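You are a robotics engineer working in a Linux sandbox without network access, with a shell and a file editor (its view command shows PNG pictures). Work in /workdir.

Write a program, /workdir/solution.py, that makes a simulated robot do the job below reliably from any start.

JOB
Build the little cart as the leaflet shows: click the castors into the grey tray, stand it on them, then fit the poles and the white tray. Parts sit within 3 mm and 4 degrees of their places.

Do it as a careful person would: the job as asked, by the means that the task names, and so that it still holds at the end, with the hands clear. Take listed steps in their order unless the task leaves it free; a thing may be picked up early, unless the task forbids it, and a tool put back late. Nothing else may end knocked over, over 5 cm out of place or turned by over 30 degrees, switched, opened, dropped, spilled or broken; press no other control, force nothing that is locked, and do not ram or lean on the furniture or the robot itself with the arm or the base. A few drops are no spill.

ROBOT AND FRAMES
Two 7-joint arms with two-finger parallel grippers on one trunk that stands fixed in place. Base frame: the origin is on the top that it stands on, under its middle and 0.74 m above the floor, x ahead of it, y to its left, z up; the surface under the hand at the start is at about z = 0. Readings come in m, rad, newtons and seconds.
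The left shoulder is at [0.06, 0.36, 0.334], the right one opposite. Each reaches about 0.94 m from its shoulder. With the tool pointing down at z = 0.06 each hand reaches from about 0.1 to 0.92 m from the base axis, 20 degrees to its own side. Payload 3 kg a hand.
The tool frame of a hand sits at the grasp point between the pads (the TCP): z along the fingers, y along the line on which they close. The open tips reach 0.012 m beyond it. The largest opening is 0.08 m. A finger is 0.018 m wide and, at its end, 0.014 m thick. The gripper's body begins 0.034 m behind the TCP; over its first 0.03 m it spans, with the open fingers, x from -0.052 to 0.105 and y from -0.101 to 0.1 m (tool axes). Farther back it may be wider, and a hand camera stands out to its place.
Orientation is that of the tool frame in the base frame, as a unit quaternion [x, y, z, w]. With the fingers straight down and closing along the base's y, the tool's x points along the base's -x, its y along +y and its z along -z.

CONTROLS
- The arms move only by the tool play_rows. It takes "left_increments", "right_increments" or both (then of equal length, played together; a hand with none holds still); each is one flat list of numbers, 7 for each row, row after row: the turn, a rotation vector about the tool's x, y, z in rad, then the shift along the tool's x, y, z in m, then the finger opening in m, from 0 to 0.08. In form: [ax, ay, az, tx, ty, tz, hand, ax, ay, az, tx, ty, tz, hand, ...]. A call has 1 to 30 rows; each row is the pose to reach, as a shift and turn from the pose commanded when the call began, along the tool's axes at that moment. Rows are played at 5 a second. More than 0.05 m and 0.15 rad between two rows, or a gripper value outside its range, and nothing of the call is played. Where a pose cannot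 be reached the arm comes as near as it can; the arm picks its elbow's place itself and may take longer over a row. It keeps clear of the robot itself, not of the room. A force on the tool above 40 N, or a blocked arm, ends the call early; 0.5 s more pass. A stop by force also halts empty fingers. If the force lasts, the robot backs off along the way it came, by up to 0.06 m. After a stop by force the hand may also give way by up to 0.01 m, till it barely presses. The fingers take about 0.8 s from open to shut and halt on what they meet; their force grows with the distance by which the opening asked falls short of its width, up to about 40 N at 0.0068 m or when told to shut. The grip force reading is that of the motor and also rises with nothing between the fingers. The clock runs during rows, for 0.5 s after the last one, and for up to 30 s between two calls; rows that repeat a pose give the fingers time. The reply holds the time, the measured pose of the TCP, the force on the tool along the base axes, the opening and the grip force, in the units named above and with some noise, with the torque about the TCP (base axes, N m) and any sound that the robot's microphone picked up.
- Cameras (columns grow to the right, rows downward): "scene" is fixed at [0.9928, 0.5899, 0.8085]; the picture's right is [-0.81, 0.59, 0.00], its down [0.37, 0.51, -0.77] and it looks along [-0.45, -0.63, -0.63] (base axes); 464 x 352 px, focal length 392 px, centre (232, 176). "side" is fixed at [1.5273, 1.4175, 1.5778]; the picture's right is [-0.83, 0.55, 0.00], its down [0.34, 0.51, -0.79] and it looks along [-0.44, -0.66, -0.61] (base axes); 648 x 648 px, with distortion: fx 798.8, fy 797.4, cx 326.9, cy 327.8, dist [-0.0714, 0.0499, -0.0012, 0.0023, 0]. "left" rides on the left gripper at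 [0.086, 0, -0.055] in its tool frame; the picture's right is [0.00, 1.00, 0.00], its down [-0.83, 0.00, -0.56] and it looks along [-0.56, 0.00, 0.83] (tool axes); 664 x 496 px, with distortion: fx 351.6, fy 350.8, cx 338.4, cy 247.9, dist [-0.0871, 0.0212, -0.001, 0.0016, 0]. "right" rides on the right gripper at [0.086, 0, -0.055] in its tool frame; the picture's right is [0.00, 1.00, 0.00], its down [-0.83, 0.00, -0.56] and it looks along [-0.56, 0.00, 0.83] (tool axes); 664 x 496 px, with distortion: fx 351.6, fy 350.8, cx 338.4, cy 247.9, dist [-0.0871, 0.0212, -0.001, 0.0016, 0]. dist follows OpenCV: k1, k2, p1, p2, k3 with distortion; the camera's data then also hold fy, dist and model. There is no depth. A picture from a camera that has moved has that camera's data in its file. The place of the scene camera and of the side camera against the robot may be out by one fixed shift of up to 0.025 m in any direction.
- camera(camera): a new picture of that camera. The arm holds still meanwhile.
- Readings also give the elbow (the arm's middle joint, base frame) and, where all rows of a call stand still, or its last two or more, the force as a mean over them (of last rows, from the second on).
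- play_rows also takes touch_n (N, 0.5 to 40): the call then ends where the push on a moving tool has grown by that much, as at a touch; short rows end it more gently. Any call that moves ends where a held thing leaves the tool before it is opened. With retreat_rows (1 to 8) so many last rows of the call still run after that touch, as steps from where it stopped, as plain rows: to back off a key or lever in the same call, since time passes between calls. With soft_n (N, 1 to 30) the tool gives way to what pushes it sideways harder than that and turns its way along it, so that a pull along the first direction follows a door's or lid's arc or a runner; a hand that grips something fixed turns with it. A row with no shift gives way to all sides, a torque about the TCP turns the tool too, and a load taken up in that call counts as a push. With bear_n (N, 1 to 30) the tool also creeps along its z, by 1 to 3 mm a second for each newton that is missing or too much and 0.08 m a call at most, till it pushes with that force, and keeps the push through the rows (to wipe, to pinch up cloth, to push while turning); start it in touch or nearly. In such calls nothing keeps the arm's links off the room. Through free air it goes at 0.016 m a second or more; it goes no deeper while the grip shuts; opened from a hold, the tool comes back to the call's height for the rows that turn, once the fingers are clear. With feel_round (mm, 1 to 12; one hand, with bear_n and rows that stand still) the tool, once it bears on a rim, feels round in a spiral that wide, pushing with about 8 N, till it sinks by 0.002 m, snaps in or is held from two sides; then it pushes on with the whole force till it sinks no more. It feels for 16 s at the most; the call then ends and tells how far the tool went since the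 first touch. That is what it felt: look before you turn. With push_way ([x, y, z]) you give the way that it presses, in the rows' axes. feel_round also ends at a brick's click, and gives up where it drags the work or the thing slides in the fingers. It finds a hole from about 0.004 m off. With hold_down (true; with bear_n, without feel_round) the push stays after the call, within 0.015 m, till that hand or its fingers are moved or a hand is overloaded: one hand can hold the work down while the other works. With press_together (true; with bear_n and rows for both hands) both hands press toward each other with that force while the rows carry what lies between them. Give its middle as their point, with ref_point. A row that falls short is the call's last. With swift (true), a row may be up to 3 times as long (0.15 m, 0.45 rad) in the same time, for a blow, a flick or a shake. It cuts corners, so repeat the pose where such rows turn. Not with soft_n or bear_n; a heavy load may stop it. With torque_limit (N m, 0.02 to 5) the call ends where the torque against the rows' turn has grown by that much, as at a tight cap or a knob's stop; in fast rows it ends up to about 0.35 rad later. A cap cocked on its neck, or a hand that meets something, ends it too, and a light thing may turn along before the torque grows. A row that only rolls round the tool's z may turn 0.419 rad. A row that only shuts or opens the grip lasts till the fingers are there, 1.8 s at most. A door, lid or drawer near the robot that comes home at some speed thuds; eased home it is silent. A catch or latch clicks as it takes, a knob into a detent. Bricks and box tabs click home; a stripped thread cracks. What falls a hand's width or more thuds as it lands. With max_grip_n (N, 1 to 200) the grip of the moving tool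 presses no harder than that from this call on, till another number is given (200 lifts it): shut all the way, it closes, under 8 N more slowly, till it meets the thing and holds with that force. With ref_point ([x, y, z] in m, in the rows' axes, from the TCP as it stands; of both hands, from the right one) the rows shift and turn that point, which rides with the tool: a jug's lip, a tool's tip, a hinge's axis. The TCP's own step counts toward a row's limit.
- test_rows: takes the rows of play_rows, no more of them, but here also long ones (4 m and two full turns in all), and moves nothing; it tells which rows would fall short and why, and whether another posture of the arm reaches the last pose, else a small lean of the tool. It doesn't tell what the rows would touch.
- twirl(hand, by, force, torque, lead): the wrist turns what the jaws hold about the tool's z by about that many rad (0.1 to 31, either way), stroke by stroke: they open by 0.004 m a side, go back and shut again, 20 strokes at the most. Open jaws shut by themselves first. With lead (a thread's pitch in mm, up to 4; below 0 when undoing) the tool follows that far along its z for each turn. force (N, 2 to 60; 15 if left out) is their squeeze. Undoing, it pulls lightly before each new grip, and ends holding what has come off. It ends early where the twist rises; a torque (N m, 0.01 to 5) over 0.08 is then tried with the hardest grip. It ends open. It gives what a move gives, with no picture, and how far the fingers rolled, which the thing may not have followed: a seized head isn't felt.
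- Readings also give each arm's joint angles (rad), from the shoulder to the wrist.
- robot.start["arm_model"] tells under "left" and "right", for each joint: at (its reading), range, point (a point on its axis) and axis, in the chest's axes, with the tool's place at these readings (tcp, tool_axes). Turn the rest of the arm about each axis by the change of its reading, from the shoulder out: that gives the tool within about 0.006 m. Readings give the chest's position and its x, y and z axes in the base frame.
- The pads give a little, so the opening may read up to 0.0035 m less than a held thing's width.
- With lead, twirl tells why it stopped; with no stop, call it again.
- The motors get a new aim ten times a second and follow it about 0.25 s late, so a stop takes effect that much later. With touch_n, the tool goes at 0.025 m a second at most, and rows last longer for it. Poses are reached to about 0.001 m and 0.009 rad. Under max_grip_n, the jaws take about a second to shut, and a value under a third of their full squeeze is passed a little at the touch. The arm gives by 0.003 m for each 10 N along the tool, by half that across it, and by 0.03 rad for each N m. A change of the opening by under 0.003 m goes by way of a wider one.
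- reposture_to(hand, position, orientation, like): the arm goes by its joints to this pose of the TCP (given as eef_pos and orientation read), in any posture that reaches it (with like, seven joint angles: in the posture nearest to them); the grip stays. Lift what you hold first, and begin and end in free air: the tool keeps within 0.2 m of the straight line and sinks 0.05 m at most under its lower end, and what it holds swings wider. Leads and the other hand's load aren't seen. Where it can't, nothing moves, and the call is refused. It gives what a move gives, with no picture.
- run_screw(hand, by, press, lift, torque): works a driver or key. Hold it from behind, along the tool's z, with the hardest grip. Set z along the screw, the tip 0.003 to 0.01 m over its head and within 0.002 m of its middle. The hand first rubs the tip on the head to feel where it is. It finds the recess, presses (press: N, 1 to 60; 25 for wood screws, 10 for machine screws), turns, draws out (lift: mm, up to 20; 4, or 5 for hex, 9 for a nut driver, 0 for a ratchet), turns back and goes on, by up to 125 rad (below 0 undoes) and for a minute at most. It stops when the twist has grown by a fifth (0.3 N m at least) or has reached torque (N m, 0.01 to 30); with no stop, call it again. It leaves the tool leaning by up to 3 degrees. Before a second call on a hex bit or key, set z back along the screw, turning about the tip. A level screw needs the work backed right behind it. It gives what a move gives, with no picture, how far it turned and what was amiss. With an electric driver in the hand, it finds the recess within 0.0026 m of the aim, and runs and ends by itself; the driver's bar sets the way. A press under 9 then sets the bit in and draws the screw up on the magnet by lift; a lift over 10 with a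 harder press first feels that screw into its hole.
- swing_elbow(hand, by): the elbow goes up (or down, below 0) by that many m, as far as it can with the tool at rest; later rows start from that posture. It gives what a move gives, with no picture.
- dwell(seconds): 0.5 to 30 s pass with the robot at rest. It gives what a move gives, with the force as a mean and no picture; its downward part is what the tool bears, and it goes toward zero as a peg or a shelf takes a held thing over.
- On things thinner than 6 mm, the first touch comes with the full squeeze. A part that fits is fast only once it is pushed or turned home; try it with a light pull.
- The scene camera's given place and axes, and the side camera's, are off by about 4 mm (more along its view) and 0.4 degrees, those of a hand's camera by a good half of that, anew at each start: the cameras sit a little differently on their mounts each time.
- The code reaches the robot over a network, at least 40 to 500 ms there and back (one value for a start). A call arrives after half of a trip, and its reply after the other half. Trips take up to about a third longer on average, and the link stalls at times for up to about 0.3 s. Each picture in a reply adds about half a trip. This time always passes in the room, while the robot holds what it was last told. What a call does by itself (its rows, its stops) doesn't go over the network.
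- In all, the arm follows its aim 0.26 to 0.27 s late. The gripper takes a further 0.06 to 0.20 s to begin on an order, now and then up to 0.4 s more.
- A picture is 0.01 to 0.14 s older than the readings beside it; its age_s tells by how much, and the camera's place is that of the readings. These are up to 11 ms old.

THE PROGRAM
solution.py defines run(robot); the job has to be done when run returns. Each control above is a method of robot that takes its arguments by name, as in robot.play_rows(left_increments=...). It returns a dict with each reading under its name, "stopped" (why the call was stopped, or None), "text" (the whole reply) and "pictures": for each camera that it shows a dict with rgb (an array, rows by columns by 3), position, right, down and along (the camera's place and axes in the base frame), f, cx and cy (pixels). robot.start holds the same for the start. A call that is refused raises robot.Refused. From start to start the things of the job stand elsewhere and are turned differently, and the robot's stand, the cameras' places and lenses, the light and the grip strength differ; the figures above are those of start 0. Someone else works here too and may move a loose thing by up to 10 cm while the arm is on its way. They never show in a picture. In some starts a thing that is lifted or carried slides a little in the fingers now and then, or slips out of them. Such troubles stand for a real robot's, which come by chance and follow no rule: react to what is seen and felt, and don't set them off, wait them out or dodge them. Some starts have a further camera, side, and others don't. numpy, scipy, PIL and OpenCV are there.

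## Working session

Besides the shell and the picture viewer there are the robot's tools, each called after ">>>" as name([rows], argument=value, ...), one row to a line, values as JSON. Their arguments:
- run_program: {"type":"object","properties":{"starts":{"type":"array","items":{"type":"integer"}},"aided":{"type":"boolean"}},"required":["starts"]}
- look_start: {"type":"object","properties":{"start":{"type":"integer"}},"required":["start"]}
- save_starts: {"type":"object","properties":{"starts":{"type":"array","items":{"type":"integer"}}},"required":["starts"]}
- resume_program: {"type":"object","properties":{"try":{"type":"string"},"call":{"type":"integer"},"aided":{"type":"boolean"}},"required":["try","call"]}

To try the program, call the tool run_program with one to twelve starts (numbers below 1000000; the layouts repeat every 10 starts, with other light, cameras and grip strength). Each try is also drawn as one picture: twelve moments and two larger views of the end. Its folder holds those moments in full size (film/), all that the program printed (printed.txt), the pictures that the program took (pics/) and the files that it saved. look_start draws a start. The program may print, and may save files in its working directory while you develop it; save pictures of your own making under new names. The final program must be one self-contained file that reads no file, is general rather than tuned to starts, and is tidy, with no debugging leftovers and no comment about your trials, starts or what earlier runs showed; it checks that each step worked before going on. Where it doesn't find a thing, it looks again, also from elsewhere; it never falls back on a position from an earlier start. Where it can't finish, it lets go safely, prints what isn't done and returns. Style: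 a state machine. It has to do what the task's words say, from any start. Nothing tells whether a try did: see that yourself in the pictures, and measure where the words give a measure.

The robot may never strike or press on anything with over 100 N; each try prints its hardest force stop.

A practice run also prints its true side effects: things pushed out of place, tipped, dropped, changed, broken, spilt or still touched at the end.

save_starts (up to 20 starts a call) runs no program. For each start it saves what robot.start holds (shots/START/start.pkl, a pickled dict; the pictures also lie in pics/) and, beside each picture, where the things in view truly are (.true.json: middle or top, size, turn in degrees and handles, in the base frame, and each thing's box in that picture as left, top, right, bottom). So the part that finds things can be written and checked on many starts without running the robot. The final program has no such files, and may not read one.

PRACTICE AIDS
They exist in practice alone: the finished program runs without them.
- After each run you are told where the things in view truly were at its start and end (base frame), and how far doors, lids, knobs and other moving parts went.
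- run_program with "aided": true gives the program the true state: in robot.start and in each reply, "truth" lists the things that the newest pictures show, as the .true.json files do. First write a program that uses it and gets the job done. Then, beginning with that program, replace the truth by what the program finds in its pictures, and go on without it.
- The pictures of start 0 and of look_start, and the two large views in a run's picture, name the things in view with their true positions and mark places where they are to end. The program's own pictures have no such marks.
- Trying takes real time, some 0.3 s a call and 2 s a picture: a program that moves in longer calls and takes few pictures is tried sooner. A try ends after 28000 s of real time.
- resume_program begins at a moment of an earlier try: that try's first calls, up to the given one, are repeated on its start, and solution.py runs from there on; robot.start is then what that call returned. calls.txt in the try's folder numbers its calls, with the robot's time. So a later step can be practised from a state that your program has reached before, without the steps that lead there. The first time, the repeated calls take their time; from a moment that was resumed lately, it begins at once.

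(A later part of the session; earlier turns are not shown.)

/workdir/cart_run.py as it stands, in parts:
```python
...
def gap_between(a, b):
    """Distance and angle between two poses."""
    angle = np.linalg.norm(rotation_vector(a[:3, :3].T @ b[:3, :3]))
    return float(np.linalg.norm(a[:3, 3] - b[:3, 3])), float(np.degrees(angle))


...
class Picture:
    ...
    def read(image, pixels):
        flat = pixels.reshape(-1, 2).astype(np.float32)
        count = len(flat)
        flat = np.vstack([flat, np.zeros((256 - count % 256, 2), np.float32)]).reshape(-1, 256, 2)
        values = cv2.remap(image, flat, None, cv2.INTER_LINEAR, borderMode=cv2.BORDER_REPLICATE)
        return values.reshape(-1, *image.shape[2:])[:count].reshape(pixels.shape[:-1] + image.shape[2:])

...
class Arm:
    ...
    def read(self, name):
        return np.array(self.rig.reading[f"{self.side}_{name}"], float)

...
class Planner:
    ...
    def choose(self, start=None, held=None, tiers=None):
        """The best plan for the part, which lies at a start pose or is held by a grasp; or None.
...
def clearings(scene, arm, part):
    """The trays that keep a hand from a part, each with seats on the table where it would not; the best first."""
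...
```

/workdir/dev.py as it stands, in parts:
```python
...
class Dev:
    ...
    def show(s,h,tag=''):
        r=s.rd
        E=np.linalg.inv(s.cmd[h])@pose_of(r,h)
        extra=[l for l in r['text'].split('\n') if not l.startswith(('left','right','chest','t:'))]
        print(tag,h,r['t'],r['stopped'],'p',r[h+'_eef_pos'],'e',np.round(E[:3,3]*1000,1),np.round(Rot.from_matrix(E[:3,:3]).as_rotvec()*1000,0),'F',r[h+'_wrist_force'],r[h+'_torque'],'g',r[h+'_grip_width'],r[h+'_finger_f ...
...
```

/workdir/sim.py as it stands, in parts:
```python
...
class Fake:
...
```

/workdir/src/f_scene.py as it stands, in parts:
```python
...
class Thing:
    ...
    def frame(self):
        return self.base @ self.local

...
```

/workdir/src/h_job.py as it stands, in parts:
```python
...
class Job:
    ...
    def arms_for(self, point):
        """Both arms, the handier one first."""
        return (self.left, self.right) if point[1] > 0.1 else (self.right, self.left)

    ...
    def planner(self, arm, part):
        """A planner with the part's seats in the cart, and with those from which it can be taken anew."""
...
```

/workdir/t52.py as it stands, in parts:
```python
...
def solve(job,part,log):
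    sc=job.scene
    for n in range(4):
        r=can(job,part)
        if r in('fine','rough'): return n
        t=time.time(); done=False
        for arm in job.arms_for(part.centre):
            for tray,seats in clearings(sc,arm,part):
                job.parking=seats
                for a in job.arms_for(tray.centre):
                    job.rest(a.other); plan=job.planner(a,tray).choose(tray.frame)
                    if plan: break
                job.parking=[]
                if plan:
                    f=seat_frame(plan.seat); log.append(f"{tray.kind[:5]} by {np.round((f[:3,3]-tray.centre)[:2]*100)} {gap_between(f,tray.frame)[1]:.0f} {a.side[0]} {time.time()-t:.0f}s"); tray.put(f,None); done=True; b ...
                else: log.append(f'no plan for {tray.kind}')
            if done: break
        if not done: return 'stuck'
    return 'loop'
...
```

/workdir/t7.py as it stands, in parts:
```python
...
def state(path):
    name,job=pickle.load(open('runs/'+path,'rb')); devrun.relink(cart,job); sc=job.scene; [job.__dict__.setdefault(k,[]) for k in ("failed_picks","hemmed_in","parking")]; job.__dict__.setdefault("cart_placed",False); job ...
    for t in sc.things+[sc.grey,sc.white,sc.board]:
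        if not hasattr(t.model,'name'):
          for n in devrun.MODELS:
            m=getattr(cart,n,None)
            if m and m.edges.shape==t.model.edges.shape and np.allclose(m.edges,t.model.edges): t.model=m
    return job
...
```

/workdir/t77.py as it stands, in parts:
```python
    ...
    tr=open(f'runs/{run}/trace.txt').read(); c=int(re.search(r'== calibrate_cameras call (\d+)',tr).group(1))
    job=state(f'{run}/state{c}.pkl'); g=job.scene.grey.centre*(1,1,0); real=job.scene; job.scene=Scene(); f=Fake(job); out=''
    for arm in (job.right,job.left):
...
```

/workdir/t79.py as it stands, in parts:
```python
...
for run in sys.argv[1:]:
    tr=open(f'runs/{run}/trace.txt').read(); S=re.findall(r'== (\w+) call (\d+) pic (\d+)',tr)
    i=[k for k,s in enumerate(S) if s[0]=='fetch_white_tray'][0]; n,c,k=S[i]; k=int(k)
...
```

View /workdir/runs/042_start86/film.png

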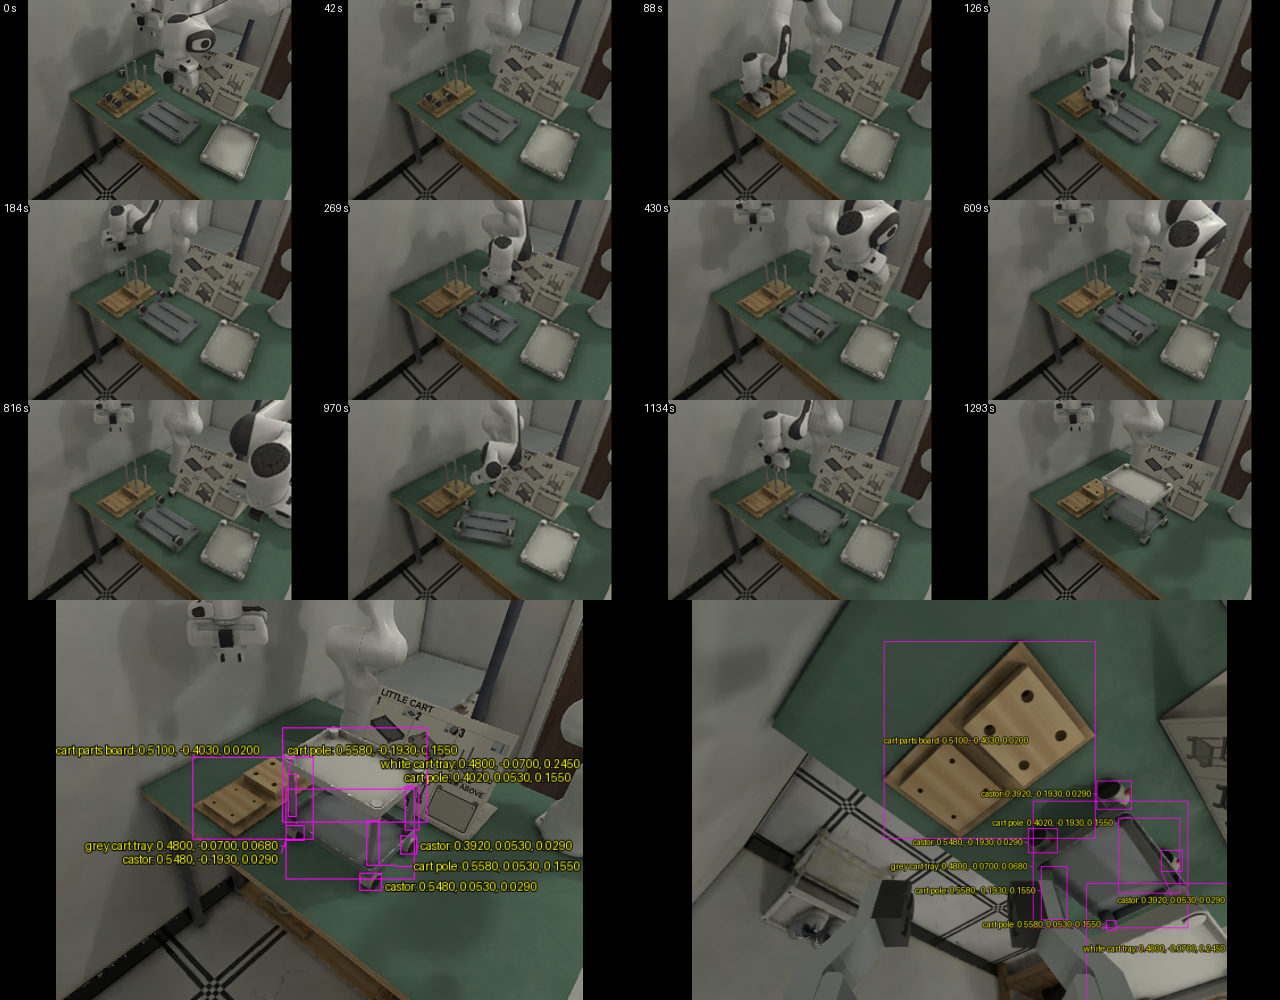

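```bash
cd /workdir && cat src/g_planning.py
```

```text
# ---------------------------------------------------------------------------- planning

# A grasp is the tool's pose in the frame of a part; a rough one will only do to bring the part to
# where it is taken anew.  A seat is a pose of the part on a carrier (None for the table or the
# air), how deep it goes in, and the force that tells it is home.
Grasp = namedtuple("Grasp", "frame opening width cost rough", defaults=(False,))
Seat = namedtuple("Seat", "carrier local depth force cost", defaults=(0.0, 3.0, 0.0))
Plan = namedtuple("Plan", "grasp seat")

HOVER = 0.025
LIFT = 0.045


def seat_frame(seat):
    return seat.local if seat.carrier is None else seat.carrier.frame @ seat.local


def attitude(grasp):
    return tuple(grasp.frame[:3, :3].round(2).ravel())


def among(frame, others):
    """Whether a pose is much the same as one of the others."""
    return any((np.array(gap_between(frame, other)) < (0.03, 15)).all() for other in others)


def hover(seat, grasp):
    """The tool's pose with the part a little above its seat."""
    return shifted(seat_frame(seat) @ grasp.frame, (seat.depth + HOVER) * Z)


def withdrawn(frame, distance):
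    """A tool pose drawn back from a grasp, as nearly straight up as the open fingers allow."""
    slope = frame[2, 1]
    return shifted(frame, distance * unit(Z - slope * frame[:3, 1] - slope ** 2 * frame[:3, 2]))


def spun(frame, step):
    """The pose turned about the vertical through its origin, all the way round."""
    return [pose(frame[:3, 3], turn(Z, yaw) @ frame[:3, :3]) for yaw in range(0, 360, step)]


def castor_grasps():
    """By the faces of the wheel from all round, or by the tread beside the stem.

    Those are shunned from which the camera sees the wheel alone, and not how the stem points.
    """
    grasps = []
    for angle, side in itertools.product(range(-170, 181, 10), (0, 180)):
        by_faces = pose(rotation=turn(Y, angle) @ turn(Z, side))
        blind = 2.0 * (angle_between(apply(by_faces, CAMERA_AT), -Z) < 30)
        grasps += [Grasp(by_faces @ pose(0.005 * Z), 0.056, WHEEL_WIDTH, blind),
                   Grasp(by_faces @ pose(-0.002 * Z), 0.056, WHEEL_WIDTH, blind + 0.3),
                   Grasp(by_faces @ pose(-0.006 * Z), 0.044, WHEEL_WIDTH, blind + 1)]
        if abs(angle) <= 90:
            by_tread = pose(rotation=turn(X, angle) @ turn(Z, side + 90)) @ pose(-0.005 * Z)
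            grasps.append(Grasp(by_tread, 0.068, 0.0445, 4.0))
    return grasps


def castor_pinches():
    """Rough grasps with the fingertips: askew by the faces, or across the wheel in any direction."""
    skin = skin_of(CASTOR.solids + [TAB], 0.003)

    def pinch(frame, cost):
        points = apply(inverse(frame), skin)
        met = points[(np.abs(points[:, 0]) < 0.009) & (points[:, 2] < 0.012), 1]
        width = np.ptp(met)
        return Grasp(frame @ pose((met.min() + width / 2) * Y), round(width + 0.014, 3), min(width, 0.047), cost, True)

    grasps = []
    for angle, side in itertools.product(range(0, 360, 15), (0, 180)):
        for (axis, back), skew in itertools.product(((X, 0.01), (Z, 0.005)), (-20, 20)):
            grasps.append(pinch(pose(rotation=turn(Y, angle) @ turn(Z, side) @ turn(axis, skew)) @ pose(-back * Z), 6))
        for roll, skew in itertools.product(range(-90, 91, 15), (0, -18, 18)):
            across = pose(rotation=turn(Y, angle) @ turn(X, roll) @ turn(Z, side + 90) @ turn(X, skew))
            back = 0.007 + 0.009 * np.sin(np.radians(roll)) ** 2
            grasps.append(pinch(across @ pose(-back * Z), 5 + abs(skew) / 6))
    return [grasp for grasp in grasps if grasp.opening < 0.068]


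def pole_grasps():
    """Near an end: from beyond it, or aslant from the pole's x, which is up when it lies; else roughly, farther in."""
    grasps = []
    for end in (0, 180):
        near_end = pose(rotation=turn(X, end)) @ pose((POLE_LENGTH / 2 - 0.021) * Z)
        grasps += [Grasp(frame @ pose(rotation=DOWN), 0.036, 2 * POLE_RADIUS, 0.0) for frame in spun(near_end, 30)]
        for inward, roll, lean, side in itertools.product((0, 0.045), (0, -15, 15), range(-30, 31, 15), (0, 180)):
            aslant = pose(-inward * Z, turn(Z, roll) @ turn(Y, 90 + lean) @ DOWN @ turn(Z, side))
            back = 0.007 + 0.00014 * abs(lean)
            grasps.append(Grasp(near_end @ aslant @ pose(-back * Z), 0.03, 2 * POLE_RADIUS,
                                1 + (abs(lean) + abs(roll)) / 30, bool(inward) or lean > 0))
    return grasps


def tray_grasps(tray):
    """By a long wall from the open side, best in its middle and square to it; or roughly, by a rib on the belly."""
    grasps = []
    for side, yaw in itertools.product((-1, 1), (0, 180)):
        for along, lean in itertools.product((0, -0.04, 0.04), (0, -25, 25)):
            depth = 0.002 if lean else 0.005
            wall = pose([along, side * WALL_Y, tray.rim - depth], turn(Y, lean) @ turn(Z, yaw) @ DOWN)
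            grasps.append(Grasp(wall, 0.036, 0.0035, 100 * abs(along) + abs(lean) / 5))
        for along in (0, -0.008, 0.008):
            rib = pose([along, side * RIB_Y, -tray.height - 0.0015], turn(Z, yaw))
            grasps.append(Grasp(rib, 0.03, 0.004, 30 * abs(along), True))
    return grasps


GRASPS = {"castor": castor_grasps() + castor_pinches(), "pole": pole_grasps(),
          "grey tray": tray_grasps(GREY_TRAY), "white tray": tray_grasps(WHITE_TRAY)}


class Planner:
    """Chooses a grasp and a seat for a part so that the hand has room at both and gets there.

    The seats come in tiers.  The first holds those where the part is to end; from a seat of a
    later tier it has to be taken anew, for a seat of an earlier one.  The later seats of a tray
    are in the air, and there it is the other hand that takes it.
    """

    MOST_ROUTES = 40
    MOST_ROUGH_GRASPS = 120

    def __init__(self, scene, arm, part, tiers=(), shunned=(), left_out=()):
        self.arm, self.neighbour, self.tiers, self.shunned = arm, arm.other.bulk, tiers, shunned
        self.hands_over = part in scene.trays and len(tiers) > 1
        self.most_tilt = {"castor": 72, "pole": 95}.get(part.kind, 106)
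        self.own = [solid.moved(inverse(part.frame)) for solid in scene.whole(part)]
        self.around = scene.obstacles(part, *left_out)
        self.roofs = [] if part in scene.trays else scene.screens(part, *scene.with_riders(scene.board, *left_out))
        self.hands, self.tables = {}, []
        grasps = GRASPS[part.kind]
        if part not in scene.trays:
            rough = self.roomy([] if part.holder else [grasp for grasp in grasps if grasp.rough], part.frame)
            grasps = [grasp for grasp in grasps if not grasp.rough] + rough[:self.MOST_ROUGH_GRASPS]
        self.grasps = [g for g in grasps if clearance(self.own, apply(g.frame, self.hand(g)), 0.01) > 0.0005]

    def successor(self):
        """The planner for the hand that takes the part anew."""
        twin = copy.copy(self)
        if self.hands_over:
            twin.arm, twin.neighbour = self.arm.other, []
        return twin

    def hand(self, grasp):
        if grasp.opening not in self.hands:
            self.hands[grasp.opening] = hand_points(grasp.opening)
        return self.hands[grasp.opening]

    def strain(self, grasp, frame):
        """A cost that grows as the open hand leans or gets less room, with the part at this pose."""
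        frame = frame @ grasp.frame
        if -frame[2, 2] < np.cos(np.radians(self.most_tilt)):
            return np.inf
        room = clearance(self.around, apply(frame, self.hand(grasp)), 0.014)
        return np.inf if room < 0.0015 else ((0.014 - room) / 0.009) ** 2 + (tilt(frame) / 45) ** 2

    def roomy(self, grasps, start):
        """Those of the grasps for which there is room at a start pose, the cheapest first."""
        costs = np.array([grasp.cost + self.strain(grasp, start) for grasp in grasps])
        return [grasps[k] for k in np.argsort(costs)[:np.isfinite(costs).sum()]]

    def table(self, tier):
        """For the seats of a tier: the strains by seat and grasp, and the cost of going on from each seat."""
        while len(self.tables) <= tier:
            seats = self.tiers[len(self.tables)]
            strains = [self.strain(grasp, frame) for frame in map(seat_frame, seats) for grasp in self.grasps]
            strains = np.reshape(strains, (len(seats), len(self.grasps)))
            onward = np.array([seat.cost for seat in seats], float)
            if self.tables:
                ends = np.vstack([earlier + cost[:, None] for earlier, cost in self.tables]).min(0, initial=np.inf)
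                onward += 2 + (strains + ends + [grasp.cost for grasp in self.grasps]).min(1, initial=np.inf)
            self.tables.append((strains, onward))
        return self.tables[tier]

    def way_out(self, start, grasp):
        """The shifts that lift the part, after drawing it out from under what is over it; or None."""
        def covered(slide):
            return hidden(self.roofs, start[:3, 3] + slide + 10 * Z, skin + slide + 0.005 * Z, -0.001).any()

        skin = apply(start, skin_of(self.own, 0.014))
        if not covered(0 * X):
            return [LIFT * Z]
        points = np.vstack([skin, apply(start @ grasp.frame, self.hand(grasp))])
        least = min(clearance(self.around, points + 0.003 * Z), 0.003) - 0.001
        for far, yaw in itertools.product(np.arange(0.03, 0.19, 0.03), heading(start[:3, 2]) + np.arange(0, 360, 45)):
            slide = far * turn(Z, yaw) @ X
            swept = points + 0.003 * Z + np.outer(np.linspace(0, 1, int(far / 0.01)), slide)[:, None]
            if not covered(slide * (1 - 0.012 / far)) and clearance(self.around, swept) > least:
                return [0.003 * Z, slide, LIFT * Z]
        return None

    def approach(self, start, grasp):
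        """The tool's pose and the joint angles once the part is lifted, or None if the arm does not get to it."""
        arm = self.arm
        if start is None:
            return arm.aim, arm.joints
        there = start @ grasp.frame
        if among(there, self.shunned):
            return None
        shifts = self.way_out(start, grasp)
        if shifts is None:
            return None
        then = [there] + [shifted(there, way) for way in np.cumsum(shifts, axis=0)]
        solids = self.around + self.neighbour + [solid.moved(start) for solid in self.own]
        route = Router(arm.chain, self.hand(grasp), solids).route(arm.aim, arm.joints, withdrawn(there, LIFT), then)
        return route and (then[-1], route.joints)

    def within_reach(self, start):
        """The grasps to which the arm gets at a start pose: the cheapest first, one for each attitude of the hand."""
        seen = set()
        for grasp in self.roomy(self.grasps, start):
            if attitude(grasp) not in seen and self.approach(start, grasp):
                yield grasp
            seen.add(attitude(grasp))

    def carry(self, lifted, joints, grasp, seat, may_swing=True):
        """The route on which the part gets over its seat, or None."""
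        load = hand_points(grasp.width, [solid.moved(inverse(grasp.frame)) for solid in self.own])
        router = Router(self.arm.chain, load, self.around + self.neighbour, True)
        return router.route(lifted, joints, hover(seat, grasp), [seat_frame(seat) @ grasp.frame], may_swing=may_swing)

    def suits(self, grasp, tier):
        last = tier == len(self.tiers) - 1
        return grasp.rough == last if self.hands_over else last or not grasp.rough

    def options(self, tier, start, held):
        """The pairs of grasp and seat in a tier that leave the hand room, the cheapest first."""
        seats, grasps = self.tiers[tier], [held] if held else self.grasps
        first = [np.inf if not self.suits(grasp, tier) else 0.0 if held else grasp.cost + self.strain(grasp, start)
                 for grasp in grasps]
        if not seats or np.isinf(first).all():
            return []
        frames = np.array([grasp.frame for grasp in grasps])
        if held:
            picks = self.arm.aim[None]
            onward = self.table(tier)[1] if tier else np.array([seat.cost for seat in seats])
            costs = np.array([[self.strain(held, seat_frame(seat))] for seat in seats])
        else:
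            picks, (strains, onward) = start @ frames, self.table(tier)
            costs = strains + first
        puts = np.array([seat_frame(seat) for seat in seats])[:, None] @ frames
        turns = np.abs(wrapped(yaw_of(picks) - yaw_of(self.arm.aim))) + np.abs(wrapped(yaw_of(puts) - yaw_of(picks)))
        costs = costs + onward[:, None] + turns / 900
        order = np.argsort(costs, axis=None)[:np.isfinite(costs).sum()]
        return [Plan(grasps[g], seats[s]) for s, g in zip(*np.unravel_index(order, costs.shape))]

    def choose(self, start=None, held=None, tiers=None):
        """The best plan for the part, which lies at a start pose or is held by a grasp; or None.

        A plan in which the arm has to swing the part round by its joints is the last resort of its tier.
        """
        approaches = {}
        for tier in range(len(self.tiers) if tiers is None else tiers):
            refused, dead_ends, last_resort = set(), set(), None
            for grasp, seat in self.options(tier, start, held):
                way = attitude(grasp)
                if way not in approaches:
                    approaches[way] = self.approach(start, grasp)
                if not approaches[way] or (way, id(seat)) in refused or id(seat) in dead_ends:
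                    continue
                route = self.carry(*approaches[way], grasp, seat, last_resort is None)
                refused.add((way, id(seat)))
                if route and tier and not self.successor().choose(seat_frame(seat), tiers=tier):
                    dead_ends.add(id(seat))
                elif route and route.stops:
                    last_resort = Plan(grasp, seat)
                elif route:
                    return Plan(grasp, seat)
                if len(refused) + 3 * len(dead_ends) > self.MOST_ROUTES:
                    break
            if last_resort:
                return last_resort
        return None


def clearings(scene, arm, part):
    """The trays that keep a hand from a part, each with seats on the table where it would not; the best first."""
    def hinders(tray, points):
        return clearance(scene.whole(tray), points) < 0.01

    def keeps_off(tray, frame, points):
        return clearance(scene.whole(tray), apply(tray.frame @ inverse(frame), points), 0.03) > 0.022

    trays = [tray for tray in scene.trays if not hidden(tray.solids[:1], part.centre - Z, part.centre[None])[0]]
    planner, upward = Planner(scene, arm, part, left_out=trays), np.outer(np.arange(0, 0.2, 0.04), Z)[:, None]
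    over_part, found = skin_of(part.solids, 0.014) + upward[1:], []
    hands = [(grasp.cost / 4, apply(part.frame @ grasp.frame, planner.hand(grasp)[::3]) + upward)
             for grasp in itertools.islice(planner.within_reach(part.frame), 24)]
    for tray in trays:
        spaces = [(cost + 4 * any(hinders(other, hand) for other in trays if other is not tray), hand)
                  for cost, hand in hands if hinders(tray, hand) or hinders(tray, over_part)]
        spaces.sort(key=lambda space: space[0])
        stances = spun(pose(tray.centre * Z, axes(Z * np.sign(tray.frame[2, 2]), tray.frame[:3, 0])), 30)
        seats = []
        for frame, cost in scene.table_seats(tray, stances[:4] + stances[-3:], tray.centre, 5, 200) if spaces else ():
            cost += next((extra for extra, hand in spaces if keeps_off(tray, frame, hand)), np.inf)
            if np.isfinite(cost):
                cost += 3 * (not keeps_off(tray, frame, over_part)) + gap_between(frame, tray.frame)[1] / 90
                seats.append(Seat(None, frame, cost=cost))
        if seats:
            found.append((tray, sorted(seats, key=lambda seat: seat.cost)[:30]))
    return sorted(found, key=lambda clearing: clearing[1][0].cost)
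```

```bash
cd /workdir && cat src/e_arms.py; grep -v "fit \|miss \|high \|hold \|axle" runs/042_start85/trace.txt | cut -c1-200 | sed -n '/held thing/,$p' | head -50
```

```text
# -------------------------------------------------------------------------------- arms

class Chain:
    """The joints of one arm, to foresee what it reaches and where its links will be."""

    # Balls that cover the right forearm: from the wrist's middle, along the forearm and along the wrist's axis.
    FOREARM = np.array([(-0.37, 0), (-0.31, 0), (-0.25, 0), (-0.19, 0.03), (-0.13, 0.06), (-0.065, 0.075),
                        (0, 0.08), (0, 0.035), (0, -0.005)])
    RADIUS = 0.065

    def __init__(self, model, chest, tool_pose):
        self.at = np.array(model["at"])
        self.low, self.high = np.array(model["range"]).T + [[0.06], [-0.06]]
        self.points = apply(chest, model["point"])
        self.axes = unit(np.array(model["axis"]) @ chest[:3, :3].T)
        self.tool = tool_pose
        self.mirror = np.sign(self.axes[4] @ (self.points[4] - self.points[3]))

    def forward(self, joints):
        frame, points, directions = np.eye(4), [], []
        for point, axis, change in zip(self.points, self.axes, joints - self.at):
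            points.append(frame[:3, :3] @ point + frame[:3, 3])
            directions.append(frame[:3, :3] @ axis)
            rotation = cv2.Rodrigues(axis * change)[0]
            frame = frame @ pose(point - rotation @ point, rotation)
        return frame @ self.tool, np.array(points), np.array(directions)

    def follow(self, poses, joints):
        """The joint angles at each pose of a path, or None if the arm falls short."""
        postures, low, high = [], np.minimum(self.low, joints), np.maximum(self.high, joints)
        for target in poses:
            for _ in range(12):
                frame, points, directions = self.forward(joints)
                miss = np.r_[target[:3, 3] - frame[:3, 3], 0.3 * rotation_vector(target[:3, :3] @ frame[:3, :3].T)]
                if miss @ miss < 0.002 ** 2:
                    break
                freedom = np.clip(np.minimum(joints - low, high - joints) / 0.3, 0.15, 1)
                slopes = np.vstack([np.cross(directions, frame[:3, 3] - points).T, 0.3 * directions.T]) * freedom
                step = freedom * (slopes.T @ np.linalg.solve(slopes @ slopes.T + 2e-4 * np.eye(6), miss))
                joints = np.clip(joints + step / max(1.0, np.abs(step).max() / 0.3), low, high)
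            else:
                return None
            postures.append(joints)
        return postures

    def postures(self, target):
        """Fresh joint angles that reach a pose: with the elbow up, then ever farther to either side."""
        for swing in (0.0, 0.6, -0.6, 1.2, -1.2):
            joints = np.array([-0.6 * swing, 0.3, swing, 1.8, 0.0, 1.25, (self.low[6] + self.high[6]) / 2])
            frame, points, directions = self.forward(joints)
            aside = heading(target[:3, 3] - 0.2 * target[:3, 2] - points[0]) - heading(frame[:3, 3] - points[0])
            joints[0] += np.radians(aside) * np.sign(directions[0, 2])
            frame, _, directions = self.forward(joints)
            joints[6] += np.radians(wrapped(yaw_of(target) - yaw_of(frame))) * np.sign(directions[6, 2])
            joints = np.clip(joints, self.low, self.high)
            followed = self.follow(glide(self.forward(joints)[0], target, 0.1, 25), joints)
            if followed:
                yield followed[-1]

    def forearm(self, joints):
        _, points, directions = self.forward(joints)
        return points[4] + self.mirror * self.FOREARM @ directions[4:6]

    def at_ease(self, joints):
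        """Whether the shoulder and the forearm are not twisted far, and the wrist can still turn both ways."""
        untwisted = (np.abs(joints[[0, 2, 4]]) < (1.6, 1.6, 2.4)).all()
        return untwisted and self.low[6] + 0.03 < joints[6] < self.high[6] - 0.03

    def links(self, joints):
        _, points, directions = self.forward(joints)
        spine = np.vstack([points[1:4], points[4] + self.mirror * self.FOREARM[[0, 2, 4, 6]] @ directions[4:6]]) / MM
        wrist = (points[4] + np.outer((-0.055, 0.13), self.mirror * directions[5])) / MM
        return [rod(a, b, self.RADIUS / MM) for a, b in (*zip(spine, spine[1:]), wrist)]


HAND_SKIN = skin_of(HAND_SOLIDS, 0.012)


def hand_points(opening, load=()):
    """Points on the hand, its fingers and its load, in the tool's frame."""
    return np.vstack([HAND_SKIN, skin_of(finger_solids(opening), 0.006)] + [solid.skin(0.014)[0] for solid in load])


def camera_pose(position, yaw, pitch):
    """The tool pose that puts the hand's camera at this position."""
    frame = tool(position, yaw, pitch)
    return shifted(frame, -frame[:3, :3] @ CAMERA_AT)


def postures_along(corners, step):
    """Joint angles at most a step (rad) apart on the way through some postures, without the first."""
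    return [posture for a, b in zip(corners, corners[1:])
            for posture in np.linspace(a, b, int(np.abs(b - a).max() / step) + 2)[1:]]


# A route is a path of the tool, then stops of pose and joint angles, and the joint angles at the end.
Route = namedtuple("Route", "path stops joints")


class Router:
    """Finds ways among the solids for an arm and for some points that ride on its tool.

    A load is carried as low as it can be, and is not swung out toward the table's edge.
    """

    MARGIN = 0.022
    DESCENT_STEP = 0.011
    HIGHEST = 0.56

    def __init__(self, chain, points, solids, loaded=False):
        self.chain, self.points, self.solids, self.loaded = chain, points, solids, loaded

    def room(self, poses):
        return clearance(self.solids, np.array([apply(frame, self.points) for frame in poses]), 0.03)

    def forearm_room(self, postures):
        places = np.array([self.chain.forearm(posture) for posture in postures])
        return clearance(self.solids, places, 0.1) - Chain.RADIUS

    def forearm_clear(self, postures):
        return self.forearm_room(postures) > 0.01

    def follow(self, path, joints, watched=0):
        """The joint angles along a path, if the arm is at ease and clear from the watched pose on; else None."""
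        postures = self.chain.follow(path, joints)
        fine = postures and all(map(self.chain.at_ease, postures[watched:])) and self.forearm_clear(postures[watched:])
        return postures if fine else None

    def clear(self, path, end):
        """Whether a path to or from a tight place comes no nearer to anything than that end of it must."""
        return self.room(path) > min(0.008, self.room([end])) - 0.002

    def uprights(self, start, target):
        """For ever greater heights: the way up from the start and the way down to the target, while both are clear."""
        for height in np.arange(max(start[2, 3], target[2, 3]), self.HIGHEST, 0.02):
            lifted, above = (shifted(end, (height - end[2, 3]) * Z) for end in (start, target))
            rise, descent = glide(start, lifted, 0.02, 7), [above] + glide(above, target, self.DESCENT_STEP, 7)
            if self.room([lifted, above]) >= self.MARGIN:
                if not (self.clear(rise, start) and self.clear(descent, target)):
                    return
                yield rise, descent

    @staticmethod
    def crossings(start, end, extra_turn):
        """Level ways between two poses: straight, bowed, or round a corner with the turn before or after it."""
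        straight, way = glide(start, end, 0.03, 6, extra_turn), end[:3, 3] - start[:3, 3]
        yield straight
        if np.linalg.norm(way) < 0.08:
            return
        bulge = np.sin(np.linspace(0, np.pi, len(straight) + 1)[1:])
        for bow in (0.15, -0.15, 0.3, -0.3):
            yield [shifted(frame, bow * share * np.cross(way, Z)) for frame, share in zip(straight, bulge)]
        for leg in (way * X, way * Y):
            for corner, turns in ((shifted(start, leg), (0, extra_turn)), (shifted(end, leg - way), (extra_turn, 0))):
                yield glide(start, corner, 0.03, 6, turns[0]) + glide(corner, end, 0.03, 6, turns[1])

    def sagging(self, start, across, target):
        """The way from the start to the target that hangs as far under a level crossing as there is room."""
        def room_below(frame):
            most = frame[2, 3] - min(start[2, 3], target[2, 3])
            return next((drop for drop in np.arange(0, most, 0.015)
                         if self.room([shifted(frame, -(drop + 0.015) * Z)]) < self.MARGIN), most)

        drops = np.array([room_below(frame) for frame in across])
        drops = np.minimum(drops, np.minimum(np.r_[drops[1:], across[-1][2, 3] - target[2, 3]],
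                                             np.r_[across[0][2, 3] - start[2, 3], drops[:-1]]))
        drops = np.maximum(np.minimum.accumulate(drops), np.minimum.accumulate(drops[::-1])[::-1])
        way = [start] + [shifted(frame, -drop * Z) for frame, drop in zip(across, drops)]
        path = [frame for a, b in zip(way, way[1:]) for frame in glide(a, b, 0.04, 7)]
        return path + glide(way[-1], target, self.DESCENT_STEP, 7)

    def ways(self, start, target, extra_turn):
        """Clear paths to the target: straight if it is near; then up, across and down, the lowest first."""
        if not extra_turn and (np.array(gap_between(start, target)) < (0.12, 10)).all():
            straight = glide(start, target, self.DESCENT_STEP, 7)
            if self.room(straight) > np.clip(self.room([start, target]) - 0.002, 0.005, self.MARGIN):
                yield straight, 0
        farthest = max(start[0, 3], target[0, 3]) + 0.05 if self.loaded else np.inf
        for rise, descent in self.uprights(start, target):
            for across in self.crossings(rise[-1], descent[0], extra_turn):
                if max(frame[0, 3] for frame in across) < farthest and self.room(across) >= self.MARGIN:
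                    if self.loaded:
                        yield self.sagging(start, rise[-1:] + across, target), 1
                    yield rise + across + descent[1:], len(rise)

    def direct(self, start, joints, target, then):
        """The first of these paths that the arm can follow, and after which the further poses are reached."""
        spin = wrapped(yaw_of(target) - yaw_of(start))
        for extra_turn in (0.0, -360.0 * np.sign(spin)):
            if self.follow(glide(start, target, 0.1, 30, extra_turn) + then, joints, -1 - len(then)):
                for path, watched in itertools.islice(self.ways(start, target, extra_turn), 10):
                    postures = self.follow(path + then, joints, watched)
                    if postures:
                        return Route(path, [], postures[-1])
        return None

    def way_up(self, end, joints, height):
        """A clear path up to a height and the joint angles along it; or else no move.

        If need be it takes a step aside, or the tool turns and straightens up on the way.
        """
        top = shifted(end, (height - end[2, 3]) * Z)
        asides = [turn(Z, yaw) @ X * far for far in (0.08, 0.16) for yaw in range(0, 360, 45)]
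        bends = [(top, top)]
        bends += [(corner, shifted(top, aside)) for aside in asides for corner in (top, shifted(end, aside))]
        bends += [(shifted(end, first * Z), tool(top[:3, 3], yaw_of(end) + spin))
                  for first in (0.1, 0.03, 0.0) for spin in (0, 50, -50) if not self.loaded]
        for corner, last in bends:
            if self.room([last]) >= self.MARGIN:
                path = [end] + glide(end, corner, 0.02, 7) + glide(corner, last, 0.02, 7)
                postures = self.clear(path, end) and self.chain.follow(path, joints)
                if postures and self.forearm_clear(postures[2:]):
                    return path, postures
        return [end], [joints]

    def small_steps(self, frame):
        """The poses beside and above a pose; for an empty hand also straighter and turned ones."""
        steps = [shifted(frame, 0.012 * np.array(way)) for way in itertools.product((0, -1, 1), (0, -1, 1), (1, 0))]
        turns = [pose(frame[:3, 3], turn(Z, spin) @ frame[:3, :3]) for spin in (-6, 6)]
        return steps if self.loaded else steps + glide(frame, tool(frame[:3, 3], yaw_of(frame)), 1, 6)[:1] + turns

    def escape(self, start, joints, height):
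        """A path that works its way up to a height, or as high as it gets, and gives up no room that it has won."""
        queue, seen, best = [(0.0, 0, [start], joints, -np.inf)], set(), [start]
        while queue and len(seen) < 20000 and best[-1][2, 3] < height:
            _, _, path, before, least = heapq.heappop(queue)
            postures = self.chain.follow(path[-1:], before)
            rooms = postures and np.minimum((self.room(path[-1:]), self.forearm_room(postures)), 0.014)
            if postures and (rooms > least).all():
                best, least = max(best, path, key=lambda way: way[-1][2, 3]), np.maximum(least, rooms - 0.002)
                for frame in self.small_steps(path[-1]):
                    key, rank = tuple((frame - start).round(3).ravel()), 0.004 * len(path) - frame[2, 3]
                    if key not in seen:
                        seen.add(key)
                        heapq.heappush(queue, (rank, len(seen), path + [frame], postures[0], least))
        return best[1:]

    def swings(self, first, last):
        """Ways of the joints between two postures: straight, or with the tool drawn in from its arc half way."""
        yield [first, last]
        start, middle, end = (self.chain.forward(posture)[0] for posture in (first, (first + last) / 2, last))
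        drawn_in = pose((start[:3, 3] + end[:3, 3]) / 2, middle[:3, :3])
        for posture in (self.chain.follow(glide(middle, drawn_in, 0.05, 7), (first + last) / 2) or [])[-1:]:
            yield [first, posture, last]

    def by_the_joints(self, start, joints, target, then):
        """A way that goes up if it can, swings into a fresh posture, and comes down in it."""
        arrivals = list(filter(None, (self.follow([target] + then, q) for q in self.chain.postures(target))))
        for height in np.arange(max(start[2, 3], target[2, 3]), self.HIGHEST, 0.1) if arrivals else ():
            rise, (*_, first) = self.way_up(start, joints, height)
            for arrival in arrivals[:3]:
                ascent, postures = self.way_up(target, arrival[0], height)
                for corners in self.swings(first, postures[-1]):
                    swept = postures_along(corners, 0.06)
                    frames = [self.chain.forward(q)[0] for q in swept]
                    if self.forearm_clear(swept) and self.room(frames) >= self.MARGIN:
                        stops = [(self.chain.forward(q)[0], q) for q in postures_along(corners, 0.8)[:-1]]
                        return Route(rise[1:], stops + list(zip(ascent, postures))[::2][::-1], arrival[-1])
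        return None

    def route(self, start, joints, target, then, least_room=0.001, may_swing=True):
        """A direct way, or else one by the joints; or None."""
        if self.room([target]) < least_room:
            return None
        direct = self.direct(start, joints, target, then)
        return direct if direct or not may_swing else self.by_the_joints(start, joints, target, then)


class Rig:
    """The robot and its newest readings."""

    def __init__(self, robot):
        self.robot, self.reading = robot, robot.start
        self.left, self.right = Arm(self, "left"), Arm(self, "right")

    def call(self, control, **arguments):
        try:
            self.reading = getattr(self.robot, control)(**arguments)
        except self.robot.Refused as refusal:
            raise Trouble(f"{control} was refused: {refusal}") from refusal
        return self.reading


class Arm:
    """One arm with its gripper and its camera.  Its load is a list of solids in the tool's frame."""

    def __init__(self, rig, side):
        self.rig, self.side = rig, side
        self.sign = 1 if side == "left" else -1
        self.lens = Lens()
        self.opening = 0.08
        self.bias = np.zeros(3)
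        self.load = []
        self.heard_click = False
        self.aim = self.tool
        start = rig.robot.start
        chest = pose(start["chest position"], np.array(start["chest axes"]).T)
        self.chain = Chain(start["arm_model"][side], chest, self.tool)

    def read(self, name):
        return np.array(self.rig.reading[f"{self.side}_{name}"], float)

    @property
    def other(self):
        return self.rig.right if self is self.rig.left else self.rig.left

    @property
    def tool(self):
        return pose(self.read("eef_pos") + self.bias, Rotation.from_quat(self.read("orientation")).as_matrix())

    @property
    def width(self):
        return float(self.read("grip_width"))

    @property
    def joints(self):
        return self.read("joint angles")

    @property
    def solids(self):
        return self.placed(HAND_SOLIDS + finger_solids(self.width)) + self.chain.links(self.joints)

    @property
    def bulk(self):
        return self.solids + self.placed(self.load)

    def placed(self, solids):
        return [solid.moved(self.tool) for solid in solids]

    def look(self):
        """Take a picture.  The camera's place also tells the small bias of the tool's reading."""
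        data = self.rig.robot.camera(camera=self.side)["pictures"][self.side]
        change = np.array(data["position"]) - apply(self.tool, CAMERA_AT)
        self.bias, self.aim = self.bias + change, shifted(self.aim, change)
        return Picture(data, self.lens, self.tool, self.placed(finger_solids(self.width)) + self.other.solids,
                       self.placed(self.load) + self.other.placed(self.other.load))

    def play(self, poses, **options):
        """Go through the poses; returns why the arm stopped early, or None.

        Rows count from the commanded pose, which is not reported.  The aim keeps track of it
        and is drawn a little toward the measured pose after each call.
        """
        while poses:
            start, rows = self.aim, []
            for target in poses[:30]:
                change = inverse(start) @ target
                rows.append([*rotation_vector(change[:3, :3]), *change[:3, 3], self.opening])
                if np.linalg.norm(rows[-1][:3]) > 2.8:
                    break
            reply = self.rig.call("play_rows", **{f"{self.side}_increments": np.ravel(rows).tolist()}, **options)
            self.heard_click |= "snap" in reply["text"] or "click" in reply["text"]
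            end, poses = poses[len(rows) - 1], poses[len(rows):]
            miss = inverse(end) @ self.tool
            miss = np.r_[miss[:3, 3], rotation_vector(miss[:3, :3])]
            if "on the row's line" in (reply["stopped"] or "") and gap_between(start, end)[1] < 1:
                way = unit(end[:3, 3] - start[:3, 3])
                self.aim = shifted(end, way * (way @ (self.tool[:3, 3] - end[:3, 3])))
                return reply["stopped"]
            if reply["stopped"] or "bear_n" in options:
                self.aim = self.tool
                return reply["stopped"]
            if np.linalg.norm(miss[:3]) > 0.012 or np.linalg.norm(miss[3:]) > 0.06:
                self.swing_to(self.tool, self.joints)
                return "it fell short"
            self.aim = end @ twist(0.3 * miss)
        return None

    def run(self, poses, **options):
        stopped = self.play(poses, **options)
        if stopped:
            raise Trouble(f"the {self.side} arm stopped: {stopped}")

    def move(self, target, step=0.03, **options):
        self.run(glide(self.aim, target, step, 6), **options)

    def shift(self, way, step=0.03, **options):
        self.move(shifted(self.aim, way), step, **options)

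    def feel(self, target, force, step=0.005):
        """Move toward the target until something is touched; tells whether something was."""
        stopped = self.play(glide(self.aim, target, step, 2), touch_n=force)
        if stopped and "force" not in stopped:
            raise Trouble(f"the {self.side} arm stopped: {stopped}")
        return bool(stopped)

    def feel_round(self, force):
        """Bear down on a rim and feel round for the hole."""
        self.play([self.aim] * 2, bear_n=force, feel_round=3, push_way=(-self.aim[2, :3]).tolist())

    def grip(self, opening, **options):
        self.opening = opening
        self.play([self.aim] * 3, **options)
        return self.width

    def router(self, solids):
        points = hand_points(max(self.opening, self.width), self.load)
        return Router(self.chain, points, solids + self.other.bulk, bool(self.load))

    def rise(self, height, solids):
        self.run(self.router(solids).escape(self.aim, self.joints, height))

    def try_travel(self, target, solids, then=(), least_room=0.001):
        """Go to the target if there is a clear way; tells whether there was."""
        route = self.router(solids).route(self.aim, self.joints, target, list(then), least_room)
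        if route is None:
            return False
        self.run(route.path)
        for frame, posture in route.stops:
            self.swing_to(frame, posture)
        return True

    def swing_to(self, frame, posture):
        reply = self.rig.call("reposture_to", hand=self.side, position=(frame[:3, 3] - self.bias).tolist(),
                              orientation=Rotation.from_matrix(frame[:3, :3]).as_quat().tolist(), like=posture.tolist())
        self.aim = self.tool
        if reply["stopped"]:
            raise Trouble(f"the {self.side} arm stopped: {reply['stopped']}")

    def travel(self, target, solids, then=()):
        if not self.try_travel(target, solids, then):
            raise Trouble(f"the {self.side} arm has no clear way")


  [197] play_ r 506.1  stopped in row 14 (right hand): the held thing left the tool; the comm [0.4946, -0.1282, 0.272] F [-1.0, 1.4, -0.5] [-0.11, -0.09, 0.0] g 0.0001 
place: the right arm stopped: stopped in row 14 (right hand): the held thing left the tool; the commanded pose is now the measured one
== recover call 197 pic 49 t 506 real 521 cpu 43
== survey call 199 pic 49 t 510 real 523 cpu 43
== take_stock call 213 pic 53 t 537 real 544 cpu 43
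    things boa@-[ 510. -403.    1.] cas@gr cas@gr gre@-[481. -70.  90.] whi@-[570. 297.  41.] cas@gr cas@gr pol@gr pol@bo pol@bo str@-[ 530. -270.   20.] str@-[ 608. -218.   20.]
== seek_pole call 213 pic 53 t 537 real 545 cpu 44
pole guess [ 0.5539 -0.2548  0.0086] [ 0.8377  0.546  -0.0072] 3.4425450528896433
== fetch_pole call 227 pic 59 t 568 real 571 cpu 46
plan right pole [ 0.3949 -0.3631  0.1   ] tilts 0 0 (0.036, 0.016, 0.0, False) [0.4033 0.053  0.1561]
== place call 235 pic 61 t 586 real 584 cpu 47
== fetch_pole call 242 pic 62 t 602 real 601 cpu 48
plan right pole [ 0.3951 -0.4428  0.1002] tilts 0 0 (0.036, 0.016, 0.0, False) [ 0.5573 -0.1944  0.1561]
== place call 250 pic 64 t 619 real 615 cpu 49
== fetch_pole call 257 pic 65 t 634 real 630 cpu 49
fetch_pole: there is no way to take a pole
== recover call 258 pic 65 t 641 real 634 cpu 49
== survey call 258 pic 65 t 641 real 634 cpu 49
== take_stock call 267 pic 69 t 660 real 648 cpu 49
    things boa@-[ 510. -403.    1.] cas@gr cas@gr gre@-[481. -70.  90.] whi@-[570. 297.  41.] cas@gr cas@gr pol@gr pol@gr pol@gr str@-[ 556. -253.   21.]
== seek_pole call 267 pic 69 t 660 real 649 cpu 50
pole guess [ 0.5586 -0.2512  0.0084] [-0.8378 -0.546   0.0069] 3.406295438446042
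== fetch_pole call 279 pic 75 t 688 real 672 cpu 52
== make_room call 281 pic 75 t 698 real 679 cpu 53
plan right grey tray [ 0.4808 -0.0701  0.0897] tilts 0 0 (0.036, 0.0035, 0.0, False) [ 0.44   -0.01    0.0897]
== place call 288 pic 76 t 719 real 698 cpu 54
== lay_down call 289 pic 76 t 721 real 702 cpu 54
  [290] play_ r 724.3 {'touch_n': 6} stopped in row 11 (right hand): the force on the tool changed by as mu [0.5322, -0.0109, 0.079] F [0.0, 0.6, -2.4] [0.01, -0.29, 0.01] g 0.0037 
  laid [ 0.44   -0.0102  0.0922] [0.0166 0.0035 0.9999]
== survey call 292 pic 76 t 728 real 710 cpu 55
== take_stock call 303 pic 80 t 755 real 730 cpu 55
    things boa@-[ 510. -403.    1.] cas@gr cas@gr gre@-[440.  -9.  90.] whi@-[570. 297.  40.] cas@gr cas@gr pol@gr pol@gr pol@gr str@-[ 558. -252.   21.]
== seek_pole call 303 pic 80 t 755 real 731 cpu 55
pole guess [ 0.5539 -0.2547  0.009 ] [-0.8371 -0.547  -0.0028] 3.6277025754416994
== fetch_pole call 315 pic 86 t 783 real 752 cpu 58
plan right pole [ 0.5562 -0.2531  0.0088] tilts 0 90 (0.03, 0.016, 1.0, False) [0.5191 0.113  0.1557]
== place call 330 pic 88 t 817 real 772 cpu 58
  [340] play_ r 840.0 {'touch_n': 6.0} stopped in row 5 (right hand): the force on the tool changed by as muc [0.5234, 0.1079, 0.2505] F [0.0, 0.5, 0.5] [0.01, 0.01, 0.02] g 0.0147 
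  [341] play_ r 857.5 {'bear_n': 6.0, 'feel_round': 3, 'push_way': [0.9999995050810357, 0.00018832486806499824, 0.0009769193554404613]}  [0.52, 0.108, 0.2489] F [0.8, 1.2, 5.5] [0.17, -0.07, -0.01] g 
  felt [-2.7  0.1 25.1] False
== place call 342 pic 91 t 859 real 826 cpu 59
  [352] play_ r 880.3 {'touch_n': 6.0} stopped in row 16 (right hand): the force on the tool changed by as mu [0.5231, 0.1092, 0.225] F [-0.3, 0.3, 1.3] [0.06, -0.01, -0.03] g 0.0146 
== fetch_white_tray call 354 pic 94 t 884 real 850 cpu 60
plan left white tray [0.57   0.2973 0.0404] tilts 0 0 (0.036, 0.0035, 0.0, False) [ 0.439  -0.0098  0.2664]
== place call 367 pic 96 t 912 real 869 cpu 61
== inspect call 377 pic 98 t 936 real 894 cpu 61
  gaps [-0.2887 -0.0431  0.1338 -0.1118] [0.0003 0.0002 0.1769]
== finish call 382 pic 100 t 948 real 903 cpu 61
The cart is built.
```

```bash
cd /workdir && cat sim.py; grep -c "== make_room" runs/0[34]*/trace.txt | grep -v ":0"; cat > t80.py <<'E'
from sim import *
# replay make_room: where the tray goes and whether the part can then be taken
for spec in sys.argv[1:]:
    run,*calls=spec.split(':')
    tr=open(f'runs/{run}/trace.txt').read()
    for c in calls or re.findall(r'== make_room call (\d+)',tr)[:1]:
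        job=state(f'{run}/state{c}.pkl'); job.__dict__.setdefault('laid',[]); f=Fake(job); part=job.hemmed_in[0]; t=time.time()
        arm=job.use(job.arms_for(part.centre)[0]); found=clearings(job.scene,arm,part)
        print(run,c,part.kind,part.centre,'time',round(time.time()-t,1))
        for tray,seats in found[:1]:
            old=tray.frame; job.parking=seats
            belly_up=tray.frame[2,2]<0
            for a in ((job.left,job.right) if belly_up else job.arms_for(tray.centre)):
                plan=job.planner(job.use(a),tray).choose(tray.frame)
                if plan: break
            job.parking=[]; job.use(arm)
            if not plan: print('  no plan for',tray.kind); continue
            print('  ',tray.kind,old[:3,3],'->',plan.seat.local[:3,3],'turn',round(gap_between(old,plan.seat.local)[1]),'cost',round(plan.seat.cost,1),len(seats))
            tray.put(plan.seat.local,None); show(job,arm,part); tray.put(old,None)
E
python t80.py 042_start86:172 042_start85
```

```text
"""kinematic stand-in for the robot, for planning tests"""
from t7 import *
import re
class Fake:
    class Refused(Exception): pass
    def __init__(s,job):
        s.job=job; s.log=[]; rig=job.rig; rig.robot=s
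        for a in (rig.left,rig.right):
            T=a.tool; a.bias=np.zeros(3); s.set(a,T,a.joints,a.width); a.aim=T
    def set(s,a,T,q,w):
        rd=dict(s.job.rig.reading); h=a.side
        rd.update({h+'_eef_pos':T[:3,3].tolist(),h+'_orientation':Rotation.from_matrix(T[:3,:3]).as_quat().tolist(),h+'_joint angles':list(q),h+'_grip_width':w,'stopped':None,'text':''}); s.job.rig.reading=rd; return rd
    def play_rows(s,**k):
        h='left' if 'left_increments' in k else 'right'; a=getattr(s.job,h); rows=np.reshape(k[h+'_increments'],(-1,7))
        P=[a.aim@twist(np.r_[r[3:6],r[:3]]) for r in rows]
        for p,q in zip([a.aim]+P,P):
            d,an=gap_between(p,q); assert d<0.05 and an<8.6,(d,an)
        Q=a.chain.follow(P,a.joints)
        if Q is None: print('   FELL SHORT'); Q=[a.joints]*len(P)
        s.log+=[(h,'row',p,q) for p,q in zip(P,Q)]
        return s.set(a,P[-1],Q[-1],rows[-1,6] if rows[-1,6]>0 else (s.job.grasp.width if s.job.grasp else 0.01))
    def reposture_to(s,hand,position,orientation,like):
        a=getattr(s.job,hand); T=pose(position,Rotation.from_quat(orientation).as_matrix()); s.log.append((hand,'swing',T,np.array(like)))
        return s.set(a,T,like,a.width)
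RUNS={0:'027_start0',1:'031_start31',2:'026_start2',3:'029_start13',4:'027_start4',5:'029_start15',6:'029_start16',7:'028_start7',8:'031_start38',9:'029_start9'}
def layout(k,first='fetch_castor'):
    tr=open(f'runs/{RUNS[k]}/trace.txt').read()
    job=state(f"{RUNS[k]}/state{re.search('== '+first+r' call (\d+)',tr).group(1)}.pkl"); job.fake=Fake(job); job.scene.unknown=[]
    for s in job.scene.on(None,'stray'):
        for m in re.finditer(r'^stray \[(.*?)\] \[(.*?)\] \[(.*?)\] (.*)',tr,re.M):
            a,c,z=(np.array(m.group(i).split(),float) for i in (1,2,3))
            if np.linalg.norm(a-s.centre)<0.02:
                s.kind,s.model='castor',CASTOR; s.put(pose(c,axes(z,-Z if z[2]>-0.3 else Z)),None); break
    return job
def summary(job,n0,part):
    L=[l for l in job.fake.log[n0:] if l[0]==part.holder.side]; loc=part.local
    pts=apply(inverse(part.frame),skin_of(job.scene.whole(part),0.02))
    low=[apply(l[2]@loc,pts)[:,2].min() for l in L]; c=np.array([(l[2]@loc)[:3,3] for l in L])
    return f"rows {len(L)} swings {sum(l[1]=='swing' for l in L)} bottom mean {np.mean(low):.3f} max {max(low):.3f} maxx {c[:,0].max():.2f} q {np.round(L[-1][3],1)}"
runs/033_start12/trace.txt:4
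runs/033_start14/trace.txt:2
runs/042_start85/trace.txt:1
runs/042_start86/trace.txt:5
042_start86 172 castor [ 0.3137 -0.218   0.0199] time 3.3
   grey tray [ 0.5    -0.0941  0.0005] -> [ 0.52   -0.09    0.0005] turn 0 cost 1.4 30
right castor [ 0.3137 -0.218   0.0199] [-0.2531 -0.7709  0.5845] time 0.3 4.8 [1, 48, 204] 267
042_start85 281 pole [ 0.5559 -0.2531  0.0086] time 1.6
   grey tray [ 0.4808 -0.0701  0.0897] -> [ 0.44   -0.01    0.0897] turn 0 cost 1.1 30
right pole [ 0.5559 -0.2531  0.0086] [-0.8353 -0.5498  0.0007] time 0.1 0.4 [24, 96, 98] 79
   tilts 0 90 yaws 33 150 (0.03, 0.016, 1.0) seat grey tray [0.5186 0.1126 0.1557] [-0. -0. -1.]
```

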